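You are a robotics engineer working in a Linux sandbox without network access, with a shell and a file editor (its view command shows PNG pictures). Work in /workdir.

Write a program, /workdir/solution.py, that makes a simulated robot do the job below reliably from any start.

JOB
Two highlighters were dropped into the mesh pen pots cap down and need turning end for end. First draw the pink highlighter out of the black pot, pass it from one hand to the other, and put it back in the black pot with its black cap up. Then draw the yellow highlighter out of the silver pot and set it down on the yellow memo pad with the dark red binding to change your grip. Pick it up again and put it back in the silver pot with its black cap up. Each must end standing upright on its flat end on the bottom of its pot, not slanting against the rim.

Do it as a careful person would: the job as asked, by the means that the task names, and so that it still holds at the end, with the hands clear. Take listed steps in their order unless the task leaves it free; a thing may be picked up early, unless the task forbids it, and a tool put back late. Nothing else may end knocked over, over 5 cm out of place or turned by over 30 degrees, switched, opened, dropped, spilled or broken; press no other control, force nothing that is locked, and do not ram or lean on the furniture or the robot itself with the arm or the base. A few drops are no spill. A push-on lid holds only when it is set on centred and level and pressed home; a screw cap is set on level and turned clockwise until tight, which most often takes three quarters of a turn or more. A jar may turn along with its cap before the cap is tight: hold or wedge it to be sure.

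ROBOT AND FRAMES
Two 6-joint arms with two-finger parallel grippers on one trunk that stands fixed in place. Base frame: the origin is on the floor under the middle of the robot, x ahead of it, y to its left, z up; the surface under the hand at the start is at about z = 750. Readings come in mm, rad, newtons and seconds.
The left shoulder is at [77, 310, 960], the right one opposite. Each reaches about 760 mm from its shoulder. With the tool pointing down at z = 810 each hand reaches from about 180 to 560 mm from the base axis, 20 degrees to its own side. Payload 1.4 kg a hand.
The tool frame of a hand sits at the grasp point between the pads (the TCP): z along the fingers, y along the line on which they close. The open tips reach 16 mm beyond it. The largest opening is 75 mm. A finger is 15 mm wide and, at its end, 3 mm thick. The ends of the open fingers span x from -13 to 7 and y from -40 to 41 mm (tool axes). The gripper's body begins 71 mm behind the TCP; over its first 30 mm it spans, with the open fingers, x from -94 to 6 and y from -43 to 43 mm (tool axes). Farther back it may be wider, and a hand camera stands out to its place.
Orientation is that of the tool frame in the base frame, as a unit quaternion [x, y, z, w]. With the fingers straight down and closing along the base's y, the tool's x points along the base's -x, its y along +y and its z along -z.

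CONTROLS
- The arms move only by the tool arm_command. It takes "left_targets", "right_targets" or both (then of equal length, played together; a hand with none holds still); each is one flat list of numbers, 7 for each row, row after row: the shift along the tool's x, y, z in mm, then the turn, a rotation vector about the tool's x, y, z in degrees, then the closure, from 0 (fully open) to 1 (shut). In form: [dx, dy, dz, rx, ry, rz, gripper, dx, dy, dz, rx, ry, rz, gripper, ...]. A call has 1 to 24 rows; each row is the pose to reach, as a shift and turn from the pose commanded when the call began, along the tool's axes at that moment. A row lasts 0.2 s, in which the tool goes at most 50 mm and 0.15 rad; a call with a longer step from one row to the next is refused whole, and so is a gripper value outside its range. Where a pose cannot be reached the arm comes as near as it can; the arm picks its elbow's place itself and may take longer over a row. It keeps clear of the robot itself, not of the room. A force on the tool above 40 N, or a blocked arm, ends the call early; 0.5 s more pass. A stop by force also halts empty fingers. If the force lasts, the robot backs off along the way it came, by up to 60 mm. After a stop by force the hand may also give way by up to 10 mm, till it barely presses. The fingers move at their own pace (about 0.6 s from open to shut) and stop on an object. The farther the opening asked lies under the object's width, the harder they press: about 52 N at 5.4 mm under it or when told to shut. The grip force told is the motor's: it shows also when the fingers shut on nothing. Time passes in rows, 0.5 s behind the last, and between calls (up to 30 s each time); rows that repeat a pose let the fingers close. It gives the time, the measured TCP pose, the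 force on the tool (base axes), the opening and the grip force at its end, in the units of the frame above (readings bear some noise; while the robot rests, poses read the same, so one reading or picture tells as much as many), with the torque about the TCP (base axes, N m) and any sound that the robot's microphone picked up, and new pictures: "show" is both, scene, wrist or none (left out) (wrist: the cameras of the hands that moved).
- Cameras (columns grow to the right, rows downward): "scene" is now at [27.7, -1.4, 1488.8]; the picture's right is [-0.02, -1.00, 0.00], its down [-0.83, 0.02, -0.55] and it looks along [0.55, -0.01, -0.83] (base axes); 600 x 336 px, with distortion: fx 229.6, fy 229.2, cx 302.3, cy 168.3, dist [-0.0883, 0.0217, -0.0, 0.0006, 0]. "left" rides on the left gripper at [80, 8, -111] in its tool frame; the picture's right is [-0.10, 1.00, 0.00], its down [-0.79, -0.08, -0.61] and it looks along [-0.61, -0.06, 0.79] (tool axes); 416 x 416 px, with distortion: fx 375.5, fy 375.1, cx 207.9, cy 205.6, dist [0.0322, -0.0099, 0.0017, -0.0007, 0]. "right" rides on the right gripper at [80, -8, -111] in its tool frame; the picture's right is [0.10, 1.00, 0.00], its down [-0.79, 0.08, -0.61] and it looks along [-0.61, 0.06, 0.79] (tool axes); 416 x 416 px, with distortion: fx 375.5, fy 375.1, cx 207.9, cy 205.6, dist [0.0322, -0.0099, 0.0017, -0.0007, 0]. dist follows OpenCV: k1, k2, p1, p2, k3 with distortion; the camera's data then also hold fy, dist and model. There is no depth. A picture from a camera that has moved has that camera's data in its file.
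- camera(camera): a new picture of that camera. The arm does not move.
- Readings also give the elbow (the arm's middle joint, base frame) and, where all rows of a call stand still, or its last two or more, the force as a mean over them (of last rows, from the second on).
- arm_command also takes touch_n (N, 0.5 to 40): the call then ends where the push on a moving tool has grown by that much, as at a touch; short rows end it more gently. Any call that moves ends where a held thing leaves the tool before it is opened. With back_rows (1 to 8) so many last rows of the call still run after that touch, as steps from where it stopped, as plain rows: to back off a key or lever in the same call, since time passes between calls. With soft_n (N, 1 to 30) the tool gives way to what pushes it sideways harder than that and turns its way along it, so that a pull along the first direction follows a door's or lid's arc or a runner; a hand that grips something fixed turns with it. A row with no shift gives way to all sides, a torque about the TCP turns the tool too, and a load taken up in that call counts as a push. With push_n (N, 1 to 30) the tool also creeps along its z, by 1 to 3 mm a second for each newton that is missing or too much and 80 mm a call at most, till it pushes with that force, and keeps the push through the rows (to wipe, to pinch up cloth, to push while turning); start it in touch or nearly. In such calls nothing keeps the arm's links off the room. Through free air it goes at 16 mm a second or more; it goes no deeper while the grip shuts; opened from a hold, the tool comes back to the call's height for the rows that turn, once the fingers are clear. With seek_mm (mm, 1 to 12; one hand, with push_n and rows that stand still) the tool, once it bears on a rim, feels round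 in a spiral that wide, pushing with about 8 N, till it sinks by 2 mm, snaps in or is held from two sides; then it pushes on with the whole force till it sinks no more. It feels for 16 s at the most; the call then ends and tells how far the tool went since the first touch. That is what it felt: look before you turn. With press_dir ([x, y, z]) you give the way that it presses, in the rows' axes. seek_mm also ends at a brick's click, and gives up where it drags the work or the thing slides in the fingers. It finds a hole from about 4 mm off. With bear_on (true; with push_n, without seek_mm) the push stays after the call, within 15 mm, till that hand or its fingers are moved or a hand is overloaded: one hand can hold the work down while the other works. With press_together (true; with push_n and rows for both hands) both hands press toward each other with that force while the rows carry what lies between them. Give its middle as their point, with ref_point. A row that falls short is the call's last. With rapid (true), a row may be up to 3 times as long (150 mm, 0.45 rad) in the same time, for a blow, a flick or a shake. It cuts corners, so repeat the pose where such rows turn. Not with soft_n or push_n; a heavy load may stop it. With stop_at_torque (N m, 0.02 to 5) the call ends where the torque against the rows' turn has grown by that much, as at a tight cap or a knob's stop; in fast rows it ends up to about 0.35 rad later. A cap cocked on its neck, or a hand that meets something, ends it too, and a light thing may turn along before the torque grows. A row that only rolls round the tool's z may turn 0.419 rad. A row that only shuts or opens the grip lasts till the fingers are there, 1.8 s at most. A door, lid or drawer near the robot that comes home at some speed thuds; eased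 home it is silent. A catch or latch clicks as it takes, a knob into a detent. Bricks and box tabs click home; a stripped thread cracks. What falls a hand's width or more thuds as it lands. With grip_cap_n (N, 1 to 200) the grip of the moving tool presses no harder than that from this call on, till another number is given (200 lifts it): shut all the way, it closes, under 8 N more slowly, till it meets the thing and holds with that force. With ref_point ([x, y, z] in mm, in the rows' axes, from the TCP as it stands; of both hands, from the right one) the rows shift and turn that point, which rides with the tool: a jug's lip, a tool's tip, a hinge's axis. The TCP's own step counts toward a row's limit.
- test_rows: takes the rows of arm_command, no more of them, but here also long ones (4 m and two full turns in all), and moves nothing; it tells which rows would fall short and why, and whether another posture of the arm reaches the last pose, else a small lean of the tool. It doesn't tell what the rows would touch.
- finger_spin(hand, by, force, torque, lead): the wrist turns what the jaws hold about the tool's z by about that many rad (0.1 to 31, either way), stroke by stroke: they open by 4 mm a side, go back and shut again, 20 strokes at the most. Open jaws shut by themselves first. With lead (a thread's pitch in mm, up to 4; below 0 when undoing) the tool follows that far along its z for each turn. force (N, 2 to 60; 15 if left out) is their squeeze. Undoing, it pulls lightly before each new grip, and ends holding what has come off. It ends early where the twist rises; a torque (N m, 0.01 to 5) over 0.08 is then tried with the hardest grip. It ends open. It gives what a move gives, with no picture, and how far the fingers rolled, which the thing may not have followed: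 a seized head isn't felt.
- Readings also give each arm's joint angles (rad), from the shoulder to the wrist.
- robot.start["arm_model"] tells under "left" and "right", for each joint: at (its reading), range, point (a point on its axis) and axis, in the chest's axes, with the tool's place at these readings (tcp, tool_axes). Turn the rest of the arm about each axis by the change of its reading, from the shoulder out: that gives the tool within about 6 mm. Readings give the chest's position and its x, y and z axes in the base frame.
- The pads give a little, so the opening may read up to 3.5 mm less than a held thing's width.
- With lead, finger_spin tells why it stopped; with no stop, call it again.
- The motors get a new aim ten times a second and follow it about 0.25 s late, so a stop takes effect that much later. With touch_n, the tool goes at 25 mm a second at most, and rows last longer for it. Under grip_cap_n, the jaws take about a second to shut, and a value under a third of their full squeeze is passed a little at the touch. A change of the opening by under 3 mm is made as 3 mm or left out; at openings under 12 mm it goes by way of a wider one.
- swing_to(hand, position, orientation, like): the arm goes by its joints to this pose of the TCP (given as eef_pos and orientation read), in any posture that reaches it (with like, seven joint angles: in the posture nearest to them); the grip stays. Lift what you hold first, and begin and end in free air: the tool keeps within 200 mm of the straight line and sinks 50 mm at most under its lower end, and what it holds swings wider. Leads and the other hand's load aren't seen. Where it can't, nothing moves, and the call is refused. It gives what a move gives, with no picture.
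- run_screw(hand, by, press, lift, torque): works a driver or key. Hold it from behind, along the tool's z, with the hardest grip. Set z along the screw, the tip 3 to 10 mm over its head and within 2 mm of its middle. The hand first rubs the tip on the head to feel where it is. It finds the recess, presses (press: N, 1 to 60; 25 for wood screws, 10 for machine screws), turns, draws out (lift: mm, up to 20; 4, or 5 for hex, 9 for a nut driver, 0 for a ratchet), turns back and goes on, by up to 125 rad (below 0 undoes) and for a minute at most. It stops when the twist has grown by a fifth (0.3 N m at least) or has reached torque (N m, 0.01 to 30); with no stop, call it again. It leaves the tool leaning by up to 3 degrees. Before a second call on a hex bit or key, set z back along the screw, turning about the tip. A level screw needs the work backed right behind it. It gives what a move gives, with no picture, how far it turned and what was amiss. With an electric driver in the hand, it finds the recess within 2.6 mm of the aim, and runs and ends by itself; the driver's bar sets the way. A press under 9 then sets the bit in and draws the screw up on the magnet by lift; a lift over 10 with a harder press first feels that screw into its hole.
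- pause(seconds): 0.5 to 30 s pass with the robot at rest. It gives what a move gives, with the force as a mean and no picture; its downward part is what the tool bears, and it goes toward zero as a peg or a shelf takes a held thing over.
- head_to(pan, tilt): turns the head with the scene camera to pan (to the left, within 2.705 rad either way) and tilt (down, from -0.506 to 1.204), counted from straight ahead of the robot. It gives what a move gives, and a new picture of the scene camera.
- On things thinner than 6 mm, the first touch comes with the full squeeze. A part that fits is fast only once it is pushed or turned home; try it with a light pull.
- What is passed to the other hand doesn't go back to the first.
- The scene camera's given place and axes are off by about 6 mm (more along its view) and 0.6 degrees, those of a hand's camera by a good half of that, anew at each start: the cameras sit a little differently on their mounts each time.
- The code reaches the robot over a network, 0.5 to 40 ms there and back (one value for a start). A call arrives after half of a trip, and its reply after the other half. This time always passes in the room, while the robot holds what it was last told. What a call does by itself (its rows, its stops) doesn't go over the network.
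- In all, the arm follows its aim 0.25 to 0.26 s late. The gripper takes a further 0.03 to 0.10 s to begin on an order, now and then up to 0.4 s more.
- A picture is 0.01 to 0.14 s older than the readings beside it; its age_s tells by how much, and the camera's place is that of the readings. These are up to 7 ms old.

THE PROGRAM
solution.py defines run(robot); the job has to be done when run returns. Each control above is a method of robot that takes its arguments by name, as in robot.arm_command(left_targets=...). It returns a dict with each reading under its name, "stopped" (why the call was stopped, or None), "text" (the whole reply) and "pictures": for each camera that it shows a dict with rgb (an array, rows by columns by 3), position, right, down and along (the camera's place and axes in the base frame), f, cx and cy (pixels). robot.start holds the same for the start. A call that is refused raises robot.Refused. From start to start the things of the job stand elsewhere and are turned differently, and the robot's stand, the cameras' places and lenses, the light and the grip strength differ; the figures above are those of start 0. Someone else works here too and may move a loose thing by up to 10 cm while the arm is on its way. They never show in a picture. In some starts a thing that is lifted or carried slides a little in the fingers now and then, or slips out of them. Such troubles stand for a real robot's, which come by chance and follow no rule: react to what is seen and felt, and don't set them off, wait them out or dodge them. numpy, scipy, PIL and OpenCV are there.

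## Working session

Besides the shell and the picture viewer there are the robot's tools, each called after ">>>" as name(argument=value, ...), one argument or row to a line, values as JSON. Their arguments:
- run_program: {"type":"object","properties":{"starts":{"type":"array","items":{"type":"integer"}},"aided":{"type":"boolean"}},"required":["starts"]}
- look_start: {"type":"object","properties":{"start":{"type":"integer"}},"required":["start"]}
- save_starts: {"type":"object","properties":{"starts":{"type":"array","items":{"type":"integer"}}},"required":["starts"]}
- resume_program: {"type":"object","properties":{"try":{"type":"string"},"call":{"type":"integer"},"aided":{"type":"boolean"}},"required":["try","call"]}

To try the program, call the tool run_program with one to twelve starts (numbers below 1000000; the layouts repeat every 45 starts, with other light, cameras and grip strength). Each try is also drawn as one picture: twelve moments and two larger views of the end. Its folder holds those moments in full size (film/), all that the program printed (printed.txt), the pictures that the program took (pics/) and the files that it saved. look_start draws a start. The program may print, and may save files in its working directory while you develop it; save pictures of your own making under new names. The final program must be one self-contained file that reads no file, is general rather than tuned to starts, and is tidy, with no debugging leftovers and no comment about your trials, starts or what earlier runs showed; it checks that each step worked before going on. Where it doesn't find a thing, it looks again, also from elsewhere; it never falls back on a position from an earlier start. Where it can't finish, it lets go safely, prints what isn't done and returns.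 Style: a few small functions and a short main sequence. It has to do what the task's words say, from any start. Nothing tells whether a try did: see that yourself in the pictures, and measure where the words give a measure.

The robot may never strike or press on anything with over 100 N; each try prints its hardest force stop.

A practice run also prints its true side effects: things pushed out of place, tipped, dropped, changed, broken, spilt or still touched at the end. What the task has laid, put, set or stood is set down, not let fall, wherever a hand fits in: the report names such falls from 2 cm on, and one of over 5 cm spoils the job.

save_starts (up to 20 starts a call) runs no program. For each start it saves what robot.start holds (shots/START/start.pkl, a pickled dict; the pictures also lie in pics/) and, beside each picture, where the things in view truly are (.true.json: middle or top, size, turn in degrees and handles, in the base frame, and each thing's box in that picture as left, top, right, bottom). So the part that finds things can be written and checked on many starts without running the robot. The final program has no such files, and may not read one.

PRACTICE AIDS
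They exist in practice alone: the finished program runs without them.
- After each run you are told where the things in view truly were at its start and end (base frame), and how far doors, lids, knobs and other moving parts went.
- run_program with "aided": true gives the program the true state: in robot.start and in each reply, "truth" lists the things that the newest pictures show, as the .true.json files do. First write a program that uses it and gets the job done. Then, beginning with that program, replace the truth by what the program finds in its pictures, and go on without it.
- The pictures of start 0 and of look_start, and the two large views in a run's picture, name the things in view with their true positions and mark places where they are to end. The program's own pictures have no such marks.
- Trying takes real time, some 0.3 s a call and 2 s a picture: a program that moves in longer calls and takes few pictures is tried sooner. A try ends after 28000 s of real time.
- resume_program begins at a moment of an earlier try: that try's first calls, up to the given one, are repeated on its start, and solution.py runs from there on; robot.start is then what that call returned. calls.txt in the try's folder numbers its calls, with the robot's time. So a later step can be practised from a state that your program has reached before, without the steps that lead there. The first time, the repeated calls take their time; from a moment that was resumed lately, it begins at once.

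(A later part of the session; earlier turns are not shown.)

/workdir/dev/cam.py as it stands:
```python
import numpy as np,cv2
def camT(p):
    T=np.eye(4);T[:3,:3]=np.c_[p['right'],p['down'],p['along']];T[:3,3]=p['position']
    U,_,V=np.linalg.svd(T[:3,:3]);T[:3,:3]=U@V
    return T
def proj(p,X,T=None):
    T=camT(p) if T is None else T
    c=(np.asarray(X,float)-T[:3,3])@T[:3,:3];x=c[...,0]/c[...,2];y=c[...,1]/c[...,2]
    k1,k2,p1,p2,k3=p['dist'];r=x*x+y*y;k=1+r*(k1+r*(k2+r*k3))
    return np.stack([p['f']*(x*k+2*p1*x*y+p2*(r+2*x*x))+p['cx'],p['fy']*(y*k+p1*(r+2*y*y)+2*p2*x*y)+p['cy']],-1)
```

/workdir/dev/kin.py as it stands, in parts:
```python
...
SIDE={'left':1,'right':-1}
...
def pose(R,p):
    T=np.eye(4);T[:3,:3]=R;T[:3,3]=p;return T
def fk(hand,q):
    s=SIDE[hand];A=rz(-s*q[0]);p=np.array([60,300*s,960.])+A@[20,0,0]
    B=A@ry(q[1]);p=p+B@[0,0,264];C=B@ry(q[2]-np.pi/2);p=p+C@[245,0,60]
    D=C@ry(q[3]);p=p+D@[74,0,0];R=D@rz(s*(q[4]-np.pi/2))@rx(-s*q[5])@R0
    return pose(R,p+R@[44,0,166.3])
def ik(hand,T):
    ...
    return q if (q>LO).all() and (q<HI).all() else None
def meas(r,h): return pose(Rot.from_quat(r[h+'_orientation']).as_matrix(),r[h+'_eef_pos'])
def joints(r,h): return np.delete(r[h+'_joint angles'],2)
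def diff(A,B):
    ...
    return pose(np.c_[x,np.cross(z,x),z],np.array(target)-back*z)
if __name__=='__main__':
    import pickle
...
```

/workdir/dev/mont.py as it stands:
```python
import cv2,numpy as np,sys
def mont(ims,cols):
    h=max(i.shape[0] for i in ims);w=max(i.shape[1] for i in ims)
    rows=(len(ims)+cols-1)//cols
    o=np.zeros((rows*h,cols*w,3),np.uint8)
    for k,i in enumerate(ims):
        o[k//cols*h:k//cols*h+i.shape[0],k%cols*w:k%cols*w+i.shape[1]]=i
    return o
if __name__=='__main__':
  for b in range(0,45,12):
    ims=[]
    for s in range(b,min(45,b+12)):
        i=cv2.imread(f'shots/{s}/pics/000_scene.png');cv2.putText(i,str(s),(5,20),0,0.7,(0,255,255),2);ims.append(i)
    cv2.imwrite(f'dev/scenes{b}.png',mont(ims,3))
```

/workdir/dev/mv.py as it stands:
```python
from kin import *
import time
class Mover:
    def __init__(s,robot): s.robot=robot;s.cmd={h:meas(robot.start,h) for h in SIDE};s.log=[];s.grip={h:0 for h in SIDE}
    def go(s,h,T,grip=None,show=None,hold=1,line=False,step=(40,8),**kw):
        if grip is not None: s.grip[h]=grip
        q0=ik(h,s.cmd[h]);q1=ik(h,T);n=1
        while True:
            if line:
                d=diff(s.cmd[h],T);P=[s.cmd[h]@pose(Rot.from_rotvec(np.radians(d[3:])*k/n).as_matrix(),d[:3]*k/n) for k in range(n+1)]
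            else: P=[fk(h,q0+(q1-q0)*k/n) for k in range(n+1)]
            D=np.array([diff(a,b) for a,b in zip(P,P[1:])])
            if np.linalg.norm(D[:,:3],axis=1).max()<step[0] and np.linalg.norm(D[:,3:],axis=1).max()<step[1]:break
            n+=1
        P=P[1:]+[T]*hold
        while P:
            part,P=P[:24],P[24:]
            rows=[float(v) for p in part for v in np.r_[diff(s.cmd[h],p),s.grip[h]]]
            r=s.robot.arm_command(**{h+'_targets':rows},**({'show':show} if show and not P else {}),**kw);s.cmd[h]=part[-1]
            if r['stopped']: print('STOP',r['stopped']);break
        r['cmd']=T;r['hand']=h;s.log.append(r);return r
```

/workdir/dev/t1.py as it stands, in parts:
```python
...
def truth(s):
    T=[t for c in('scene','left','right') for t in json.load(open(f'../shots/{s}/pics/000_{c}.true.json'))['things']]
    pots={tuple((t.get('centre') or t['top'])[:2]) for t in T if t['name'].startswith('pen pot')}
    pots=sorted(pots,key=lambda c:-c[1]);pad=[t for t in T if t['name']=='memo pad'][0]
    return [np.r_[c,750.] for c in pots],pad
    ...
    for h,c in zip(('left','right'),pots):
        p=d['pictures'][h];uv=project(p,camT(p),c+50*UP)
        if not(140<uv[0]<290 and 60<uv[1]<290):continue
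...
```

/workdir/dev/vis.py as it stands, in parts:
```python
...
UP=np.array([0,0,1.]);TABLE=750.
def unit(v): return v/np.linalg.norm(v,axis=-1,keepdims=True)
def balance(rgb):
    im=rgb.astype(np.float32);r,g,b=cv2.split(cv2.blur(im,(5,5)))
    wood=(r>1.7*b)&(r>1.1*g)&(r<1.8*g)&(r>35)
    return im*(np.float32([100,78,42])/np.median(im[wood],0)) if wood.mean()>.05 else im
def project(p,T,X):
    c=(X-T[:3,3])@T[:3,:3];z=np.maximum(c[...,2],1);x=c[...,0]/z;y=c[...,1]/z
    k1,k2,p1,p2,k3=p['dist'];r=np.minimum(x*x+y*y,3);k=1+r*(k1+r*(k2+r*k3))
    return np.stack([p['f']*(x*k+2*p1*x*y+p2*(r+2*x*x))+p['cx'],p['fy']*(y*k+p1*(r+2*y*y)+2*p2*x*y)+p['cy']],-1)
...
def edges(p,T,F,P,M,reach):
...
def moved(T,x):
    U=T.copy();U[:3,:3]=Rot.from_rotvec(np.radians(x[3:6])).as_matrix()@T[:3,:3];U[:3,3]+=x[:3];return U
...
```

>>> run_program(
  starts=[7,16,27,42],
  aided=true,
)

```text
start 7: the program crashed; ended at 0 s after 0 calls; force stops 0; side effects: none; picture: runs/007_start7/film.png
truly, at the start (base frame, mm): highlighter middle [482.0, 161.0, 816.0], turned 167.0 degrees; pen pot top [484.0, 170.0, 754.0], turned 167.0 degrees; highlighter middle [400.0, -138.0, 815.0], turned -169.0 degrees; memo pad middle [338.0, 1.0, 754.0], turned 75.0 degrees; pen pot spare top [400.0, -130.0, 754.0], turned 0.0 degrees; artificial flower bunch middle [257.0, 511.0, 852.0], turned 4.0 degrees; marker cap middle [392.0, 515.0, 862.0], turned 83.0 degrees; marker cap middle [406.0, 515.0, 862.0], turned 90.0 degrees; marker cap middle [403.0, 557.0, 861.0], turned 180.0 degrees; flower pot middle [273.0, 528.0, 781.0], turned 4.0 degrees; black-capped marker middle [393.0, 496.0, 814.0], turned 83.0 degrees; pen pot middle [400.0, -130.0, 799.0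], turned 0.0 degrees; blue-capped marker middle [406.0, 496.0, 814.0], turned 90.0 degrees; red-capped marker middle [404.0, 538.0, 814.0], turned 180.0 degrees; highlighter cap middle [400.0, -113.0, 773.0], turned -169.0 degrees; ballpoint cap middle [491.0, 459.0, 865.0], turned 90.0 degrees
truly, at the end (base frame, mm): highlighter middle [482.0, 161.0, 816.0], turned 167.0 degrees; pen pot top [484.0, 170.0, 754.0], turned 167.0 degrees; highlighter middle [400.0, -138.0, 815.0], turned -169.0 degrees; memo pad middle [338.0, 1.0, 754.0], turned 75.0 degrees; pen pot spare top [400.0, -130.0, 754.0], turned 0.0 degrees; artificial flower bunch middle [257.0, 511.0, 852.0], turned 4.0 degrees; marker cap middle [392.0, 515.0, 862.0], turned 83.0 degrees; marker cap middle [406.0, 515.0, 862.0], turned 90.0 degrees; marker cap middle [403.0, 557.0, 861.0], turned 180.0 degrees; flower pot middle [273.0, 528.0, 781.0], turned 4.0 degrees; black-capped marker middle [393.0, 496.0, 814.0], turned 83.0 degrees; pen pot middle [400.0, -130.0, 799.0], turned 0.0 degrees; blue-capped marker middle [406.0, 496.0, 814.0], turned 90.0 degrees; red-capped marker middle [404.0, 538.0, 814.0], turned 180.0 degrees; highlighter cap middle [400.0, -113.0, 773.0], turned -169.0 degrees; ballpoint cap middle [491.0, 459.0, 865.0], turned 90.0 degrees
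Traceback (most recent call last):
  File "solution.py", line 10, in run
    home('left');home('right')
    ~~~~^^^^^^^^
  File "solution.py", line 9, in <lambda>
    home=lambda h:m.go(h,look([280,380*SIDE[h],1040],[0,0,-1],[-1,0,0]))
                  ~~~~^^^^^^^^^^^^^^^^^^^^^^^^^^^^^^^^^^^^^^^^^^^^^^^^^^
  File "/workdir/dev/mv.py", line 11, in go
    else: P=[fk(h,q0+(q1-q0)*k/n) for k in range(n+1)]
                      ~~^~~
TypeError: unsupported operand type(s) for -: 'NoneType' and 'float'

start 16: the program crashed; ended at 0 s after 0 calls; force stops 0; side effects: none; picture: runs/007_start16/film.png
truly, at the start (base frame, mm): highlighter middle [539.0, 255.0, 816.0], turned 129.0 degrees; pen pot top [546.0, 261.0, 754.0], turned 130.0 degrees; highlighter middle [473.0, -57.0, 815.0], turned -143.0 degrees; memo pad middle [361.0, 111.0, 754.0], turned 2.0 degrees; pen pot spare top [469.0, -49.0, 754.0], turned 26.0 degrees; pen pot middle [469.0, -49.0, 799.0], turned 26.0 degrees; highlighter cap middle [461.0, -34.0, 773.0], turned -143.0 degrees; pen pot middle [546.0, 261.0, 799.0], turned 130.0 degrees; highlighter cap middle [558.0, 272.0, 773.0], turned 129.0 degrees; artificial flower bunch middle [307.0, 561.0, 852.0], turned 4.0 degrees; marker cap middle [442.0, 565.0, 862.0], turned 83.0 degrees; ballpoint cap middle [541.0, 509.0, 865.0], turned 90.0 degrees; marker cap middle [456.0, 565.0, 862.0], turned 90.0 degrees; ballpoint cap middle [561.0, 509.0, 865.0], turned 22.0 degrees; blue-capped marker middle [456.0, 546.0, 814.0], turned 90.0 degrees; ballpoint cap middle [541.0, 545.0, 862.0], turned 89.0 degrees
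truly, at the end (base frame, mm): highlighter middle [539.0, 255.0, 816.0], turned 129.0 degrees; pen pot top [546.0, 261.0, 754.0], turned 130.0 degrees; highlighter middle [473.0, -57.0, 815.0], turned -143.0 degrees; memo pad middle [361.0, 111.0, 754.0], turned 2.0 degrees; pen pot spare top [469.0, -49.0, 754.0], turned 26.0 degrees; pen pot middle [469.0, -49.0, 799.0], turned 26.0 degrees; highlighter cap middle [461.0, -34.0, 773.0], turned -143.0 degrees; pen pot middle [546.0, 261.0, 799.0], turned 130.0 degrees; highlighter cap middle [558.0, 272.0, 773.0], turned 129.0 degrees; artificial flower bunch middle [307.0, 561.0, 852.0], turned 4.0 degrees; marker cap middle [442.0, 565.0, 862.0], turned 83.0 degrees; ballpoint cap middle [541.0, 509.0, 865.0], turned 90.0 degrees; marker cap middle [456.0, 565.0, 862.0], turned 90.0 degrees; ballpoint cap middle [561.0, 509.0, 865.0], turned 22.0 degrees; blue-capped marker middle [456.0, 546.0, 814.0], turned 90.0 degrees; ballpoint cap middle [541.0, 545.0, 862.0], turned 89.0 degrees
Traceback (most recent call last):
  File "solution.py", line 10, in run
    home('left');home('right')
    ~~~~^^^^^^^^
  File "solution.py", line 9, in <lambda>
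    home=lambda h:m.go(h,look([280,380*SIDE[h],1040],[0,0,-1],[-1,0,0]))
                  ~~~~^^^^^^^^^^^^^^^^^^^^^^^^^^^^^^^^^^^^^^^^^^^^^^^^^^
  File "/workdir/dev/mv.py", line 11, in go
    else: P=[fk(h,q0+(q1-q0)*k/n) for k in range(n+1)]
                      ~~^~~
TypeError: unsupported operand type(s) for -: 'NoneType' and 'float'

start 27: the program crashed; ended at 0 s after 0 calls; force stops 0; side effects: none; picture: runs/007_start27/film.png
truly, at the start (base frame, mm): highlighter middle [482.0, 198.0, 816.0], turned 77.0 degrees; pen pot top [491.0, 196.0, 754.0], turned 78.0 degrees; highlighter middle [450.0, -138.0, 815.0], turned -169.0 degrees; memo pad middle [340.0, 66.0, 754.0], turned 108.0 degrees; pen pot spare top [450.0, -130.0, 754.0], turned 0.0 degrees; artificial flower bunch middle [307.0, 511.0, 852.0], turned 4.0 degrees; flower pot middle [323.0, 528.0, 781.0], turned 4.0 degrees; marker cap middle [442.0, 515.0, 862.0], turned 83.0 degrees; marker cap middle [456.0, 515.0, 862.0], turned 90.0 degrees; marker cap middle [453.0, 557.0, 861.0], turned 180.0 degrees; black-capped marker middle [443.0, 496.0, 814.0], turned 83.0 degrees; pen pot middle [450.0, -130.0, 799.0], turned 0.0 degrees; blue-capped marker middle [456.0, 496.0, 814.0], turned 90.0 degrees; red-capped marker middle [454.0, 538.0, 814.0], turned 180.0 degrees; highlighter cap middle [450.0, -113.0, 773.0], turned -169.0 degrees; ballpoint cap middle [541.0, 459.0, 865.0], turned 90.0 degrees
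truly, at the end (base frame, mm): highlighter middle [482.0, 198.0, 816.0], turned 77.0 degrees; pen pot top [491.0, 196.0, 754.0], turned 78.0 degrees; highlighter middle [450.0, -138.0, 815.0], turned -169.0 degrees; memo pad middle [340.0, 66.0, 754.0], turned 108.0 degrees; pen pot spare top [450.0, -130.0, 754.0], turned 0.0 degrees; artificial flower bunch middle [307.0, 511.0, 852.0], turned 4.0 degrees; flower pot middle [323.0, 528.0, 781.0], turned 4.0 degrees; marker cap middle [442.0, 515.0, 862.0], turned 83.0 degrees; marker cap middle [456.0, 515.0, 862.0], turned 90.0 degrees; marker cap middle [453.0, 557.0, 861.0], turned 180.0 degrees; black-capped marker middle [443.0, 496.0, 814.0], turned 83.0 degrees; pen pot middle [450.0, -130.0, 799.0], turned 0.0 degrees; blue-capped marker middle [456.0, 496.0, 814.0], turned 90.0 degrees; red-capped marker middle [454.0, 538.0, 814.0], turned 180.0 degrees; highlighter cap middle [450.0, -113.0, 773.0], turned -169.0 degrees; ballpoint cap middle [541.0, 459.0, 865.0], turned 90.0 degrees
Traceback (most recent call last):
  File "solution.py", line 10, in run
    home('left');home('right')
    ~~~~^^^^^^^^
  File "solution.py", line 9, in <lambda>
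    home=lambda h:m.go(h,look([280,380*SIDE[h],1040],[0,0,-1],[-1,0,0]))
                  ~~~~^^^^^^^^^^^^^^^^^^^^^^^^^^^^^^^^^^^^^^^^^^^^^^^^^^
  File "/workdir/dev/mv.py", line 11, in go
    else: P=[fk(h,q0+(q1-q0)*k/n) for k in range(n+1)]
                      ~~^~~
TypeError: unsupported operand type(s) for -: 'NoneType' and 'float'

start 42: the program crashed; ended at 0 s after 0 calls; force stops 0; side effects: none; picture: runs/007_start42/film.png
truly, at the start (base frame, mm): highlighter middle [523.0, 149.0, 816.0], turned -150.0 degrees; pen pot top [518.0, 157.0, 754.0], turned -150.0 degrees; highlighter middle [450.0, -138.0, 815.0], turned -169.0 degrees; memo pad middle [313.0, 11.0, 754.0], turned -71.0 degrees; artificial flower bunch middle [307.0, 511.0, 852.0], turned 4.0 degrees; marker cap middle [442.0, 515.0, 862.0], turned 83.0 degrees; flower pot middle [323.0, 528.0, 781.0], turned 4.0 degrees; marker cap middle [456.0, 515.0, 862.0], turned 90.0 degrees; marker cap middle [453.0, 557.0, 861.0], turned 180.0 degrees; pen pot middle [450.0, -130.0, 799.0], turned 0.0 degrees; black-capped marker middle [443.0, 496.0, 814.0], turned 83.0 degrees; blue-capped marker middle [456.0, 496.0, 814.0], turned 90.0 degrees; highlighter cap middle [450.0, -113.0, 773.0], turned -169.0 degrees; red-capped marker middle [454.0, 538.0, 814.0], turned 180.0 degrees; ballpoint cap middle [541.0, 459.0, 865.0], turned 90.0 degrees; ballpoint cap middle [541.0, 495.0, 862.0], turned 89.0 degrees
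truly, at the end (base frame, mm): highlighter middle [523.0, 149.0, 816.0], turned -150.0 degrees; pen pot top [518.0, 157.0, 754.0], turned -150.0 degrees; highlighter middle [450.0, -138.0, 815.0], turned -169.0 degrees; memo pad middle [313.0, 11.0, 754.0], turned -71.0 degrees; artificial flower bunch middle [307.0, 511.0, 852.0], turned 4.0 degrees; marker cap middle [442.0, 515.0, 862.0], turned 83.0 degrees; flower pot middle [323.0, 528.0, 781.0], turned 4.0 degrees; marker cap middle [456.0, 515.0, 862.0], turned 90.0 degrees; marker cap middle [453.0, 557.0, 861.0], turned 180.0 degrees; pen pot middle [450.0, -130.0, 799.0], turned 0.0 degrees; black-capped marker middle [443.0, 496.0, 814.0], turned 83.0 degrees; blue-capped marker middle [456.0, 496.0, 814.0], turned 90.0 degrees; highlighter cap middle [450.0, -113.0, 773.0], turned -169.0 degrees; red-capped marker middle [454.0, 538.0, 814.0], turned 180.0 degrees; ballpoint cap middle [541.0, 459.0, 865.0], turned 90.0 degrees; ballpoint cap middle [541.0, 495.0, 862.0], turned 89.0 degrees
Traceback (most recent call last):
  File "solution.py", line 10, in run
    home('left');home('right')
    ~~~~^^^^^^^^
  File "solution.py", line 9, in <lambda>
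    home=lambda h:m.go(h,look([280,380*SIDE[h],1040],[0,0,-1],[-1,0,0]))
                  ~~~~^^^^^^^^^^^^^^^^^^^^^^^^^^^^^^^^^^^^^^^^^^^^^^^^^^
  File "/workdir/dev/mv.py", line 11, in go
    else: P=[fk(h,q0+(q1-q0)*k/n) for k in range(n+1)]
                      ~~^~~
TypeError: unsupported operand type(s) for -: 'NoneType' and 'float'
```

```bash
cd /workdir/dev; cat > mock.py <<'E'
import pickle,json,runpy,sys,os
from kin import *
class Mock:
    class Refused(Exception): pass
    def __init__(s,n):
        s.start=pickle.load(open(f'/workdir/shots/{n}/start.pkl','rb'))
        s.start['truth']=json.load(open(f'/workdir/shots/{n}/pics/000_scene.true.json'))['things']
        s.T={h:meas(s.start,h) for h in SIDE};s.t=0;s.n=0
    def reply(s):
        r=dict(s.start);r['t']=s.t
        for h in SIDE:
            r[h+'_eef_pos']=list(s.T[h][:3,3]);r[h+'_orientation']=list(Rot.from_matrix(s.T[h][:3,:3]).as_quat());r[h+'_joint angles']=list(np.insert(ik(h,s.T[h]),2,0))
        return r
    def arm_command(s,**k):
        for h in SIDE:
            if h+'_targets' in k:
                a=np.reshape(k[h+'_targets'],(-1,7));assert len(a)<=24
                s.T[h]=s.T[h]@pose(Rot.from_rotvec(np.radians(a[-1,3:6])).as_matrix(),a[-1,:3])
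        s.t+=.2*len(a)+.5;s.n+=1
        return s.reply()
    def __getattr__(s,n): return lambda **k:s.reply()
if __name__=='__main__':
    os.makedirs('/tmp/mock',exist_ok=True);os.chdir('/tmp/mock')
    for n in sys.argv[1:]:
        m=Mock(int(n));runpy.run_path('/workdir/solution.py')['run'](m);print(n,'t',m.t,'calls',m.n)
E
sed -i 's/look(\[280,380\*SIDE\[h\],1040\],\[0,0,-1\]/look([320,380*SIDE[h],1040],[0.3,0,-1]/' ../solution.py; timeout 300 python3 mock.py 7 16 27 42
```

```text
Traceback (most recent call last):
  File "/workdir/dev/mock.py", line 25, in <module>
    m=Mock(int(n));runpy.run_path('/workdir/solution.py')['run'](m);print(n,'t',m.t,'calls',m.n)
                   ~~~~~~~~~~~~~~~~~~~~~~~~~~~~~~~~~~~~~~~~~~~~~^^^
  File "/workdir/solution.py", line 26, in run
    U=T.copy();U[:3,3]+=[d,d,d];U[:3,:3]=U[:3,:3]@Rot.from_rotvec(np.array([d,d,d])*.004).as_matrix();m.go(h,U,hold=0);m.go(h,T,show='wrist')
                                                                                                      ~~~~^^^^^^^^^^^^
  File "/workdir/dev/mv.py", line 11, in go
    else: P=[fk(h,q0+(q1-q0)*k/n) for k in range(n+1)]
                      ~~^~~
TypeError: unsupported operand type(s) for -: 'NoneType' and 'float'
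```

```bash
cd /workdir/dev; sed -i 's/;m.go(h,U,hold=0);m.go(h,T,show=.wrist.)/;U=fk(h,q+d*.004);m.go(h,U,hold=0);m.go(h,T,show="wrist")/' ../solution.py; timeout 300 python3 mock.py 7 16 27 42
```

```text
7 t 169.10000000000002 calls 85
16 t 160.49999999999997 calls 83
27 t 164.3 calls 83
42 t 165.99999999999991 calls 84
```

>>> run_program(
  starts=[7,16,27],
  aided=true,
)

```text
start 7: the program ran to its end; ended at 172 s after 85 calls; force stops 0; side effects: none; picture: runs/008_start7/film.png
truly, at the start (base frame, mm): highlighter middle [482.0, 161.0, 816.0], turned 167.0 degrees; pen pot top [484.0, 170.0, 754.0], turned 167.0 degrees; highlighter middle [400.0, -138.0, 815.0], turned -169.0 degrees; memo pad middle [338.0, 1.0, 754.0], turned 75.0 degrees; pen pot spare top [400.0, -130.0, 754.0], turned 0.0 degrees; artificial flower bunch middle [257.0, 511.0, 852.0], turned 4.0 degrees; marker cap middle [392.0, 515.0, 862.0], turned 83.0 degrees; marker cap middle [406.0, 515.0, 862.0], turned 90.0 degrees; marker cap middle [403.0, 557.0, 861.0], turned 180.0 degrees; flower pot middle [273.0, 528.0, 781.0], turned 4.0 degrees; black-capped marker middle [393.0, 496.0, 814.0], turned 83.0 degrees; pen pot middle [400.0, -130.0, 799.0], turned 0.0 degrees; blue-capped marker middle [406.0, 496.0, 814.0], turned 90.0 degrees; red-capped marker middle [404.0, 538.0, 814.0], turned 180.0 degrees; highlighter cap middle [400.0, -113.0, 773.0], turned -169.0 degrees; ballpoint cap middle [491.0, 459.0, 865.0], turned 90.0 degrees
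truly, at the end (base frame, mm): highlighter middle [482.0, 161.0, 816.0], turned 167.0 degrees; pen pot top [484.0, 170.0, 754.0], turned 167.0 degrees; highlighter middle [400.0, -138.0, 815.0], turned -169.0 degrees; memo pad middle [338.0, 1.0, 754.0], turned 75.0 degrees; pen pot spare top [400.0, -130.0, 754.0], turned 0.0 degrees; artificial flower bunch middle [257.0, 511.0, 852.0], turned 4.0 degrees; marker cap middle [392.0, 515.0, 862.0], turned 83.0 degrees; marker cap middle [406.0, 515.0, 862.0], turned 90.0 degrees; ballpoint cap middle [491.0, 459.0, 865.0], turned 90.0 degrees; marker cap middle [403.0, 557.0, 861.0], turned 180.0 degrees; ballpoint cap middle [511.0, 459.0, 865.0], turned 22.0 degrees; black-capped marker middle [393.0, 496.0, 814.0], turned 83.0 degrees; ballpoint cap middle [491.0, 495.0, 862.0], turned 89.0 degrees; blue-capped marker middle [406.0, 496.0, 814.0], turned 90.0 degrees; ballpoint cap middle [514.0, 495.0, 862.0], turned 8.0 degrees; red-capped marker middle [404.0, 538.0, 814.0], turned 180.0 degrees

start 16: the program ran to its end; ended at 166 s after 83 calls; force stops 0; side effects: none; picture: runs/008_start16/film.png
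truly, at the start (base frame, mm): highlighter middle [539.0, 255.0, 816.0], turned 129.0 degrees; pen pot top [546.0, 261.0, 754.0], turned 130.0 degrees; highlighter middle [473.0, -57.0, 815.0], turned -143.0 degrees; memo pad middle [361.0, 111.0, 754.0], turned 2.0 degrees; pen pot spare top [469.0, -49.0, 754.0], turned 26.0 degrees; pen pot middle [469.0, -49.0, 799.0], turned 26.0 degrees; highlighter cap middle [461.0, -34.0, 773.0], turned -143.0 degrees; pen pot middle [546.0, 261.0, 799.0], turned 130.0 degrees; highlighter cap middle [558.0, 272.0, 773.0], turned 129.0 degrees; artificial flower bunch middle [307.0, 561.0, 852.0], turned 4.0 degrees; marker cap middle [442.0, 565.0, 862.0], turned 83.0 degrees; ballpoint cap middle [541.0, 509.0, 865.0], turned 90.0 degrees; marker cap middle [456.0, 565.0, 862.0], turned 90.0 degrees; ballpoint cap middle [561.0, 509.0, 865.0], turned 22.0 degrees; blue-capped marker middle [456.0, 546.0, 814.0], turned 90.0 degrees; ballpoint cap middle [541.0, 545.0, 862.0], turned 89.0 degrees
truly, at the end (base frame, mm): highlighter middle [539.0, 255.0, 816.0], turned 129.0 degrees; pen pot top [546.0, 261.0, 754.0], turned 130.0 degrees; highlighter middle [473.0, -57.0, 815.0], turned -143.0 degrees; memo pad middle [361.0, 111.0, 754.0], turned 2.0 degrees; pen pot spare top [469.0, -49.0, 754.0], turned 26.0 degrees; artificial flower bunch middle [307.0, 561.0, 852.0], turned 4.0 degrees; marker cap middle [442.0, 565.0, 862.0], turned 83.0 degrees; marker cap middle [456.0, 565.0, 862.0], turned 90.0 degrees; blue-capped marker middle [456.0, 546.0, 814.0], turned 90.0 degrees; flower pot middle [323.0, 578.0, 781.0], turned 4.0 degrees; pen pot middle [546.0, 261.0, 799.0], turned 130.0 degrees; pen stand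 middle [500.0, 559.0, 791.0], turned 0.0 degrees; tumbler middle [575.0, -600.0, 795.0], turned 0.0 degrees; pen pot middle [469.0, -49.0, 799.0], turned 26.0 degrees; blue-capped fineliner pen middle [657.0, 478.0, 755.0], turned 114.0 degrees; ruled sheet middle [635.0, -230.0, 750.0], its own corners [[569.0, -120.0, 750.0], [554.0, -330.0, 750.0], [701.0, -340.0, 750.0], [716.0, -130.0, 750.0]], 100% lying open

start 27: the program ran to its end; ended at 168 s after 83 calls; force stops 0; side effects: none; picture: runs/008_start27/film.png
truly, at the start (base frame, mm): highlighter middle [482.0, 198.0, 816.0], turned 77.0 degrees; pen pot top [491.0, 196.0, 754.0], turned 78.0 degrees; highlighter middle [450.0, -138.0, 815.0], turned -169.0 degrees; memo pad middle [340.0, 66.0, 754.0], turned 108.0 degrees; pen pot spare top [450.0, -130.0, 754.0], turned 0.0 degrees; artificial flower bunch middle [307.0, 511.0, 852.0], turned 4.0 degrees; flower pot middle [323.0, 528.0, 781.0], turned 4.0 degrees; marker cap middle [442.0, 515.0, 862.0], turned 83.0 degrees; marker cap middle [456.0, 515.0, 862.0], turned 90.0 degrees; marker cap middle [453.0, 557.0, 861.0], turned 180.0 degrees; black-capped marker middle [443.0, 496.0, 814.0], turned 83.0 degrees; pen pot middle [450.0, -130.0, 799.0], turned 0.0 degrees; blue-capped marker middle [456.0, 496.0, 814.0], turned 90.0 degrees; red-capped marker middle [454.0, 538.0, 814.0], turned 180.0 degrees; highlighter cap middle [450.0, -113.0, 773.0], turned -169.0 degrees; ballpoint cap middle [541.0, 459.0, 865.0], turned 90.0 degrees
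truly, at the end (base frame, mm): highlighter middle [482.0, 198.0, 816.0], turned 77.0 degrees; pen pot top [491.0, 196.0, 754.0], turned 78.0 degrees; highlighter middle [450.0, -138.0, 815.0], turned -169.0 degrees; memo pad middle [340.0, 66.0, 754.0], turned 108.0 degrees; pen pot spare top [450.0, -130.0, 754.0], turned 0.0 degrees; artificial flower bunch middle [307.0, 511.0, 852.0], turned 4.0 degrees; marker cap middle [442.0, 515.0, 862.0], turned 83.0 degrees; marker cap middle [453.0, 557.0, 861.0], turned 180.0 degrees; black-capped marker middle [443.0, 496.0, 814.0], turned 83.0 degrees; ballpoint cap middle [541.0, 459.0, 865.0], turned 90.0 degrees; flower pot middle [323.0, 528.0, 781.0], turned 4.0 degrees; ballpoint cap middle [541.0, 495.0, 862.0], turned 89.0 degrees; ballpoint cap middle [561.0, 459.0, 865.0], turned 22.0 degrees; red-capped marker middle [454.0, 538.0, 814.0], turned 180.0 degrees; ballpoint cap middle [564.0, 495.0, 862.0], turned 8.0 degrees; pen stand middle [500.0, 509.0, 791.0], turned 0.0 degrees
```

```bash
cd /workdir/dev; cat > t4.py <<'E'
from t1 import *
import vis
def sheet(c,yaw,eye,bind=22.2):
    a=np.array([np.cos(yaw),np.sin(yaw),0]);b=np.cross(UP,a);P=[];M=[];c=c-b*bind/2;hl=74-bind/2
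    for u,v,hu,hv in((a,b,52.5,hl),(-a,b,52.5,hl),(b,a,hl,52.5),(-b,a,hl,52.5)):
        q=c+u*hu+np.linspace(-.9,.9,15)[:,None]*hv*v+8*UP
        m=unit(np.cross(v,q-eye));m*=np.sign(m@u)[:,None];P.append(q);M.append(m)
    return np.vstack(P),np.vstack(M)
out={}
for s in(7,16,27):
    log=pickle.load(open(f'../runs/008_start{s}/log.pkl','rb'));pots,pad=truth(s);pc=np.r_[pad['centre'][:2],750.];yaw=np.radians(pad['yaw'])
    for r in log:
        for h,p in r['pictures'].items():
            T=camT(p);im=balance(p['rgb']);G=cv2.GaussianBlur(-im[...,1],(0,0),.7);x=np.zeros(6)
            for reach in(35,25,15,8,4,2,2):
                U=moved(T,x);P,M=sheet(pc,yaw,U[:3,3]);e,n,g,o=edges(p,U,G,P,M,reach);w=np.clip((g-8)/12,0,1)
                x=least_squares(lambda x:np.r_[w*((project(p,moved(T,x),P)-e)*n).sum(1),x[:3]/60,x[3:]/12],x,loss='cauchy',f_scale=reach/4).x
            q=(w*(abs(o)<.5)).mean()
            if q>.75: out.setdefault((s,h),[]).append(dict(q=joints(r,h),M=meas(r,h),C=T,U=moved(T,x),cmd=r['cmd'],pad=pc,F=r[h+'_force']))
pickle.dump(out,open('cal.pkl','wb'))
E
python3 t4.py; cat > t5.py <<'E'
import pickle
from kin import *
from scipy.optimize import least_squares
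np.set_printoptions(precision=2,suppress=True,linewidth=200)
out=pickle.load(open('cal.pkl','rb'))
def D(x): return pose(Rot.from_rotvec(np.radians(x[3:])).as_matrix(),x[:3])
for (s,h),L in out.items():
    print('==',s,h,len(L))
    def res(z):
        R=[]
        for d in L:
            q=ik(h,d['M']);mount=np.linalg.inv(d['M'])@d['C']
            pred=fk(h,q+np.radians(z[:6]))@D(z[6:12])@mount
            W=pose(np.eye(3),d['pad'])@D(np.r_[z[12:15],0,0,z[15]])@pose(np.eye(3),-d['pad'])
            tc=np.linalg.inv(mount);A=pred@tc;B=W@d['U']@tc
            R.append(np.r_[B[:3,3]-A[:3,3],np.degrees(Rot.from_matrix(B[:3,:3]@A[:3,:3].T).as_rotvec())])
        return np.array(R)
    print('raw rms',np.sqrt((res(np.zeros(16))**2).mean(0)))
    for name,pr in(('dq+mount',np.r_[[5]*6,[3]*3,[.4]*3,.4,.4,.1,.3]),('dq+free mount',np.r_[[5]*6,[10]*3,[5]*3,.4,.4,.1,.3])):
        z=least_squares(lambda z:np.r_[(res(z)/[2,2,2,.5,.5,.5]).ravel(),z/pr],np.zeros(16),loss='soft_l1').x
        print(name,z[:6],z[6:12],'rms',np.sqrt((res(z)**2).mean(0)))
    if s==16: print(np.c_[np.array([d['q'] for d in L]),res(np.zeros(16)),res(z)].round(1))
E
python3 t5.py
```

```text
== 7 left 30
raw rms [2.47 2.68 2.78 0.65 0.81 0.25]
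dq+mount [ 0.22  0.17  0.24 -0.5   0.85 -0.43] [-3.36 -0.5  -0.02 -0.06 -0.01  0.01] rms [0.85 0.95 1.34 0.15 0.15 0.2 ]
dq+free mount [ 0.21  0.16  0.24 -0.49  0.85 -0.19] [-3.43 -0.33  0.04 -0.07 -0.01  0.26] rms [0.86 0.95 1.34 0.15 0.15 0.2 ]
== 7 right 30
raw rms [4.26 6.59 4.12 0.83 1.71 4.39]
dq+mount [-0.99  0.67 -0.53  1.49 -0.37  3.65] [-3.97  1.65  0.39 -0.15  0.04 -0.  ] rms [1.03 1.47 1.48 0.32 0.21 0.14]
dq+free mount [-0.99  0.65 -0.56  1.53 -0.36  2.13] [-4.14  2.75  0.62 -0.17  0.04  1.52] rms [1.04 1.46 1.49 0.32 0.21 0.14]
== 16 left 30
raw rms [1.24 2.65 1.3  1.08 0.72 0.57]
dq+mount [ 0.05 -0.05  0.11  0.09  1.38  0.29] [ 0.09 -1.31 -0.57  0.38 -0.03  0.01] rms [0.73 0.92 1.01 0.17 0.18 0.2 ]
dq+free mount [ 0.06 -0.05  0.13  0.08  1.4   0.28] [ 0.11 -1.37 -0.64  0.42 -0.04 -0.02] rms [0.74 0.92 1.03 0.17 0.17 0.2 ]
[[ 0.7  0.2  1.6  1.3  1.6  1.5  0.8  2.9 -1.1  1.1 -1.1  0.5 -2.1  0.8 -0.5  0.2  0.   0.1]
 [ 0.2  0.5  1.5  1.3  1.2  0.7  1.5  1.   0.5  1.3 -0.5  0.4  1.2 -1.2  1.7  0.2 -0.3  0. ]
 [ 0.9  0.5  1.4  1.4  1.9 -1.   2.2  0.6  1.7  1.2 -0.9  0.6  1.5 -1.9 -1.1  0.2 -0.2  0.3]
 [ 0.6  0.5  1.5  1.2  1.7 -1.5  1.   2.6  2.1  1.4 -0.4  0.4  0.7 -1.6 -0.  -0.1 -0.  -0. ]
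 [ 0.5 -0.4  2.3  0.7  1.6 -1.  -1.7  3.6 -0.3  0.9 -0.1  0.5 -0.4 -0.  -0.7 -0.1 -0.  -0.3]
 [ 0.5 -0.4  2.4  0.7  1.6 -1.  -1.7  3.7  0.2  1.  -0.1  0.6 -0.5  0.1 -0.2 -0.1 -0.  -0.3]
 [ 0.5 -0.4  2.4  0.7  1.6 -1.  -1.3  4.6  0.2  0.9 -0.   0.8  0.   1.  -0.2 -0.2  0.  -0.1]
 [ 1.2  0.6  1.5  1.4  2.2 -0.2  1.8  0.8  0.5  0.4 -1.4  0.3  0.6  0.8 -1.8  0.1 -0.4  0.3]
 [ 0.3  0.4  1.5  1.3  1.3  1.1  0.8  1.6 -0.5  1.1 -0.7  0.3 -0.3 -0.8  1.  -0.  -0.2 -0.1]
 [ 0.4 -0.1  2.   1.   1.5 -0.1 -1.1  3.5  0.3  1.  -0.3  0.8 -0.6  1.2  0.1  0.1 -0.   0.2]
 [ 0.2  0.2  1.8  1.1  1.2  0.2 -0.6  1.6  1.1  1.1 -0.2  0.3 -0.1 -0.5  1.7  0.1 -0.2 -0.2]
 [ 0.1  0.1  1.9  1.1  1.2  0.1 -1.5  1.6  0.5  1.  -0.   0.4 -0.5 -0.4  1.1  0.  -0.1 -0.1]
 [ 0.1  0.1  2.   1.1  1.1  0.1 -1.2  1.7  0.3  1.   0.1  0.4 -0.2 -0.3  1.  -0.  -0.  -0. ]
 [ 0.1  0.1  1.9  1.1  1.1  0.1 -0.8  2.7  0.9  1.  -0.   0.6  0.3  0.7  1.6 -0.  -0.1  0.2]
 [ 0.5  0.3  1.7  1.1  1.5 -0.6 -0.1  3.2  2.   1.1 -0.4  0.7  0.5  0.3  1.1  0.  -0.2  0.3]
 [ 0.9  0.2  1.8  1.1  1.9 -1.1  0.9  3.3  2.2  1.3 -0.6  0.8  0.6  0.2 -0.2  0.3  0.   0.2]
 [ 1.   0.2  2.1  0.8  2.1 -1.6  0.7  3.8  1.9  1.3 -1.2  0.8 -0.2  0.6 -1.3  0.3 -0.3  0.1]
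 [ 1.1  0.3  1.8  1.1  2.1 -1.   1.7  2.4  2.   0.9 -1.2  0.6  0.9  0.3 -1.   0.  -0.3  0.2]
 [ 1.   0.2  1.8  1.1  2.  -1.6  0.1  1.4  1.9  1.4 -0.9  0.4 -0.8 -1.8 -1.2  0.3 -0.  -0.2]
 [ 1.   0.2  1.8  1.1  2.  -1.6  0.1  1.4  2.   1.4 -0.9  0.4 -0.8 -1.7 -1.2  0.3  0.  -0.2]
 [ 1.   0.2  1.8  1.1  2.  -1.6  1.6  3.8  2.   1.2 -0.8  0.8  0.7  0.5 -1.   0.1  0.1  0.1]
 [ 1.1  0.1  2.1  0.9  2.1 -1.   1.3  3.8  1.7  1.1 -0.9  0.7  0.9  1.4 -1.   0.4  0.   0.1]
 [ 0.7  0.4  1.5  1.4  1.7  0.4  0.6  0.7  0.7  0.9 -1.   0.3 -0.4 -0.9  0.4  0.2 -0.3 -0. ]
 [ 1.   0.6  1.4  1.4  2.1  0.1  2.3  0.9  0.6  0.6 -1.3  0.5  0.9  0.2 -1.   0.1 -0.4  0.4]
 [ 0.7 -0.3  2.4  0.7  1.7 -1.6 -1.2  3.5  0.7  1.2 -0.2  0.6 -0.6 -1.  -0.1  0.   0.1 -0.4]
 [ 0.   0.1  2.   1.1  1.1  0.2 -1.5  1.3  0.3  1.  -0.   0.3 -0.4 -0.6  1.3 -0.1 -0.2 -0.1]
 [ 0.   0.1  2.   1.1  1.1  0.2 -1.1  1.4  0.3  0.9  0.1  0.4 -0.  -0.4  1.2 -0.1 -0.  -0.1]
 [ 0.   0.1  2.   1.1  1.1  0.2 -0.7  2.5  0.2  0.9  0.   0.6  0.3  0.6  1.2 -0.1 -0.1  0.1]
 [ 0.7  0.2  1.7  1.2  1.7  0.6  0.9  2.3 -0.   0.9 -0.9  0.6 -0.7  0.9 -0.2  0.2 -0.   0.2]
 [ 0.9  0.2  1.9  0.9  1.9 -1.5  0.8  3.6  2.5  1.5 -0.8  0.8  0.2  0.1 -0.2  0.3 -0.   0.1]]
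== 16 right 30
raw rms [1.7  5.72 7.79 0.68 1.54 1.34]
dq+mount [-0.73  0.14  0.91  0.25 -0.9   0.66] [ 0.42  0.16  1.33 -0.14  0.21  0.  ] rms [1.31 1.36 2.67 0.21 0.26 0.23]
dq+free mount [-0.73  0.12  0.9   0.28 -0.89  0.37] [ 0.36  0.38  1.52 -0.16  0.22  0.3 ] rms [1.33 1.34 2.67 0.21 0.26 0.23]
[[  1.3   0.8   1.1   1.2   2.2  -1.6   3.3 -10.4 -13.2  -0.7   0.5  -1.5  -0.1  -2.6  -5.1   0.1  -0.4  -0.1]
 [  1.2   0.7   1.1   1.2   2.   -1.6   0.1  -6.9 -12.7  -1.    0.7  -1.2  -2.4   0.4  -4.2  -0.2  -0.4   0.1]
 [  0.7   0.6   1.2   1.2   1.3  -1.5  -0.6  -4.4  -5.6  -0.4   1.9  -1.1   2.1   1.4   1.3   0.1   0.1   0.1]
 [  0.7   0.6   1.4   1.1   1.2   0.5  -1.1  -5.6  -4.   -0.    1.9  -1.3   1.3  -1.7   0.4   0.1  -0.2  -0.1]
 [  0.7   0.8   0.9   1.4   1.2  -0.2  -0.5  -5.4  -3.3  -0.3   1.8  -1.6   1.8  -1.2   1.3   0.   -0.2  -0.4]
 [  0.7   0.8   0.9   1.4   1.3  -0.2  -2.   -3.9  -4.2  -0.4   1.7  -1.4   0.4   0.5   0.3  -0.   -0.2  -0.1]
 [  0.7   0.8   0.9   1.4   1.2  -0.2  -0.2  -5.2  -3.1  -0.3   1.8  -1.5   2.   -1.    1.6   0.1  -0.2  -0.3]
 [  0.5   0.9   1.    1.3   0.9   1.7   1.1  -2.4  -0.9   0.2   2.   -1.3   0.8   1.3   3.    0.1   0.1   0.1]
 [  0.5   0.6   1.3   1.1   0.9   1.7  -0.1  -0.9  -0.1  -0.1   2.1  -1.2   0.1   2.5   4.1  -0.3   0.2   0.1]
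 [  0.6   0.7   1.2   1.2   1.1   1.4  -0.3  -3.8  -2.    0.    1.7  -1.5   0.   -0.4   2.4  -0.   -0.3  -0.3]
 [  1.    0.8   1.    1.3   1.6   0.6  -0.5  -7.4  -7.4  -0.4   1.6  -1.6   0.1  -2.3  -1.5   0.   -0.1  -0.3]
 [  1.2   0.7   1.2   1.2   2.1  -1.5   2.2  -8.1 -12.8  -1.2   0.8  -1.5  -0.3  -0.7  -4.4  -0.3  -0.3  -0.2]
 [  1.3   0.7   1.2   1.1   2.1  -1.5  -0.2  -7.6 -12.8  -0.9   0.6  -1.2  -2.8  -0.1  -4.4  -0.1  -0.4   0.1]
 [  1.2   0.6   1.2   1.1   2.1  -1.5   2.3  -7.9 -12.5  -1.    0.7  -1.4  -0.4  -0.8  -3.9  -0.2  -0.3  -0.1]
 [  0.6   0.5   1.4   1.1   1.1   1.   -3.   -1.9  -2.5  -0.1   1.7  -1.1  -1.6   1.4   1.5  -0.2  -0.3   0.1]
 [  1.2   0.7   1.1   1.2   2.   -1.9   3.3  -8.1 -12.   -0.8   1.3  -1.4   0.7  -1.   -3.3   0.    0.2  -0.2]
 [  0.8   0.3   1.9   0.5   1.4  -1.9  -1.   -4.8  -7.2  -0.5   1.8  -0.6   0.8   1.6   1.7  -0.    0.1   0.4]
 [  1.    0.2   2.    0.4   1.8  -1.6   1.4  -7.   -9.4  -0.9   1.6  -0.6   1.6   0.1  -0.1  -0.2   0.2   0.4]
 [  1.2   0.7   1.    1.4   1.9  -0.8   0.2  -6.1 -10.3  -1.3   1.1  -1.7  -0.7   0.6  -2.8  -0.5  -0.3  -0.3]
 [  1.2   0.7   1.    1.4   1.9  -0.8  -1.9  -5.  -10.7  -1.4   0.9  -1.5  -2.8   1.8  -3.3  -0.6  -0.4  -0.1]
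 [  1.2   0.7   0.9   1.4   1.9  -0.8   0.2  -5.9 -10.2  -1.3   1.   -1.7  -0.8   0.7  -2.6  -0.5  -0.3  -0.3]
 [  0.6   0.8   0.9   1.4   1.1   1.2  -2.   -2.3  -1.4  -0.    1.5  -1.3  -1.8   0.9   2.4  -0.1  -0.5   0. ]
 [  0.6   0.1   2.3   0.1   1.1   1.8  -3.4  -3.5  -4.    0.2   1.7  -0.1  -1.3   0.5   1.6   0.   -0.2   0.6]
 [  0.5   0.8   1.    1.3   0.9   1.7   1.5  -0.6   0.6   0.1   2.   -1.3   1.1   2.7   4.2  -0.1   0.1   0.1]
 [  0.6   0.4   1.7   0.8   1.1   1.   -2.   -4.2  -3.5   0.1   1.7  -1.2   0.1  -0.6   1.   -0.   -0.3  -0.2]
 [  0.8   0.7   1.2   1.1   1.3   1.4  -0.4  -5.7  -4.4  -0.    1.7  -1.4  -0.   -1.7   0.8   0.   -0.2  -0.2]
 [  0.8   0.7   1.2   1.1   1.3   1.4  -2.   -4.4  -5.2  -0.1   1.8  -1.2  -1.5  -0.3  -0.1  -0.1  -0.1   0.1]
 [  0.8   0.7   1.2   1.1   1.3   1.4   0.2  -5.7  -4.3   0.    1.7  -1.4   0.5  -1.7   1.    0.1  -0.1  -0.2]
 [  0.8   0.6   1.2   1.2   1.3   1.6  -0.7  -4.5  -5.4  -0.1   1.7  -1.3  -0.7  -0.7   0.2  -0.   -0.1  -0. ]
 [  1.1   0.7   1.2   1.1   1.9  -1.5   2.2  -7.8 -10.8  -1.1   1.3  -1.5   0.9  -0.4  -2.3  -0.3   0.   -0.2]]
== 27 left 30
raw rms [2.08 3.82 3.79 1.97 1.93 2.25]
dq+mount [ 1.09  0.07  0.02 -0.33  2.44 -2.29] [-0.48  0.55 -2.2  -0.16 -0.09  0.01] rms [0.74 0.79 0.83 0.17 0.13 0.15]
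dq+free mount [ 1.08  0.09  0.06 -0.38  2.43 -1.29] [-0.47  1.33 -2.46 -0.17 -0.1   1.02] rms [0.74 0.8  0.82 0.17 0.14 0.15]
== 27 right 30
raw rms [6.39 9.51 6.67 3.84 1.66 0.26]
dq+mount [-0.9   1.89 -2.66  4.42  1.72 -0.28] [-0.35 -0.24  4.34  0.26 -0.21  0.  ] rms [1.66 1.52 1.56 0.16 0.21 0.17]
dq+free mount [-0.91  1.85 -2.77  4.57  1.7  -0.2 ] [-0.64 -0.29  5.07  0.3  -0.23 -0.14] rms [1.68 1.55 1.52 0.16 0.22 0.16]
```

```bash
cd /workdir/dev; cat > t6.py <<'E'
import pickle
from kin import *
from scipy.optimize import least_squares
np.set_printoptions(precision=2,suppress=True,linewidth=220)
out=pickle.load(open('cal.pkl','rb'))
def D(x): return pose(Rot.from_rotvec(np.radians(x[3:])).as_matrix(),x[:3])
def levers(q):
    a=q[1];b=a+q[2]-np.pi/2;c=b+q[3]
    l4=74*np.cos(c)+80*np.cos(c)*np.cos(q[4]-np.pi/2);l3=245*np.cos(b)+60*np.sin(b);l2=264*np.sin(a)
    return np.array([(l2*2.2+l3*1.5+l4)/700,(l3*1.5+l4)/500,l4/150])
for (s,h),L in out.items():
    for d in L: d['qq']=ik(h,d['M']);d['sg']=np.clip((ik(h,d['cmd'])-d['qq'])/.004,-1,1);d['tc']=np.linalg.inv(d['C'])@d['M'];d['lv']=levers(d['qq'])
    S=pose(np.eye(3),[60,300*SIDE[h],920]);Si=np.linalg.inv(S)
    def res(z):
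        R=[];B0=S@D(np.r_[z[16:21],0])@Si;W=pose(np.eye(3),L[0]['pad'])@D(np.r_[z[12:15],0,0,z[15]])@pose(np.eye(3),-L[0]['pad']);Dm=D(z[6:12])
        for d in L:
            dq=z[:6]+z[21:27]*d['sg'];dq[1:4]+=z[27:30]*d['lv']
            A=B0@fk(h,d['qq']+np.radians(dq))@Dm;B=W@d['U']@d['tc']
            R.append(np.r_[B[:3,3]-A[:3,3],np.degrees(Rot.from_matrix(B[:3,:3]@A[:3,:3].T).as_rotvec())])
        return np.array(R)
    e=1e-3;p0=np.r_[[5]*6,[3]*3,[.4]*3,.4,.4,.1,.3]
    print('==',s,h)
    for name,pr in(('base',np.r_[p0,[5]*3,[1]*2,[e]*9]),('base+backlash',np.r_[p0,[5]*3,[1]*2,[1]*6,[e]*3]),('backl+sag',np.r_[p0,[e]*5,[1]*9]),('all',np.r_[p0,[5]*3,[1]*2,[1]*9])):
        z=least_squares(lambda u:np.r_[(res(u*pr)/[1,1,1,.2,.2,.2]).ravel(),u],np.zeros(30),loss='soft_l1',max_nfev=12).x*pr
        print(name,'rms',np.sqrt((res(z)**2).mean(0)))
    print('  dq',z[:6],'mount',z[6:12],'\n  base',z[16:21],'backlash',z[21:27],'sag',z[27:])
E
time python3 t6.py
```

```text
== 7 left
base rms [0.71 0.83 0.4  0.11 0.1  0.16]
base+backlash rms [0.58 0.77 0.33 0.1  0.09 0.11]
backl+sag rms [0.66 0.75 1.25 0.12 0.11 0.17]
all rms [0.48 0.66 0.28 0.1  0.08 0.11]
  dq [-0.04 -0.63  0.66 -0.58  0.16 -0.2 ] mount [-3.62  0.16 -0.07 -0.14 -0.01 -0.  ] 
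  base [ 0.85 -0.74 -0.05  0.66 -0.49] backlash [-0.15 -0.04 -0.01 -0.01  0.01 -0.06] sag [ 0.46 -0.12  0.84]
== 7 right
base rms [0.74 1.39 0.33 0.3  0.14 0.12]
base+backlash rms [0.66 1.25 0.35 0.3  0.13 0.1 ]
backl+sag rms [0.91 1.32 1.41 0.28 0.13 0.13]
all rms [0.67 1.3  0.37 0.25 0.1  0.1 ]
  dq [-0.56  0.34  0.12  0.9  -1.08  4.14] mount [-4.07  0.67  0.16 -0.17  0.09  0.01] 
  base [ 3.67 -2.88  2.65 -0.7  -0.53] backlash [-0.14 -0.02 -0.   -0.03 -0.   -0.04] sag [0.11 0.01 1.23]
== 16 left
base rms [0.63 0.65 0.37 0.11 0.1  0.16]
base+backlash rms [0.51 0.53 0.31 0.09 0.1  0.09]
backl+sag rms [0.66 0.67 1.   0.16 0.15 0.14]
all rms [0.36 0.46 0.21 0.09 0.09 0.09]
  dq [ 0.15 -0.44  0.88 -0.22  0.79  0.7 ] mount [ 0.37  0.08 -2.64  0.35 -0.08 -0.01] 
  base [ 3.08 -0.26 -0.87  0.42 -0.68] backlash [-0.16 -0.03  0.   -0.04 -0.   -0.01] sag [ 0.4  -0.01  0.7 ]
== 16 right
base rms [1.07 1.14 0.45 0.17 0.17 0.15]
base+backlash rms [0.7  0.89 0.35 0.17 0.17 0.07]
backl+sag rms [0.99 0.98 2.53 0.22 0.24 0.17]
all rms [0.7  0.89 0.34 0.17 0.17 0.07]
  dq [-0.31  0.95  0.56  0.19 -2.02  1.47] mount [ 0.8  -0.79  0.97 -0.19  0.16  0.02] 
  base [ 4.06 -4.4  -0.34 -0.38 -1.58] backlash [-0.17 -0.04 -0.01 -0.01 -0.03 -0.04] sag [ 0.17  0.09 -0.03]
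== 27 left
base rms [0.63 0.75 0.34 0.11 0.1  0.15]
base+backlash rms [0.47 0.49 0.32 0.09 0.08 0.05]
backl+sag rms [0.56 0.51 0.78 0.14 0.09 0.08]
all rms [0.36 0.46 0.31 0.08 0.05 0.05]
  dq [ 0.2   0.58 -0.32 -0.12  1.97 -2.28] mount [-0.5   1.09 -1.86 -0.32 -0.21 -0.  ] 
  base [-2.96 -3.46 -0.46  0.08 -0.7 ] backlash [-0.18 -0.04 -0.   -0.03 -0.03 -0.04] sag [0.12 0.1  0.67]
== 27 right
base rms [1.06 0.79 0.49 0.13 0.18 0.16]
base+backlash rms [0.62 0.48 0.36 0.12 0.17 0.04]
backl+sag rms [0.97 0.79 1.34 0.12 0.17 0.06]
all rms [0.63 0.45 0.36 0.09 0.16 0.04]
  dq [0.39 0.63 0.07 3.19 1.17 0.38] mount [-0.72 -1.37  0.38  0.15 -0.13  0.02] 
  base [13.53 -1.01 -1.68 -0.5  -0.55] backlash [-0.19 -0.07 -0.03 -0.01 -0.03 -0.01] sag [-0.13 -0.24  0.83]
real	0m17.678s
user	0m17.845s
sys	0m0.024s
```

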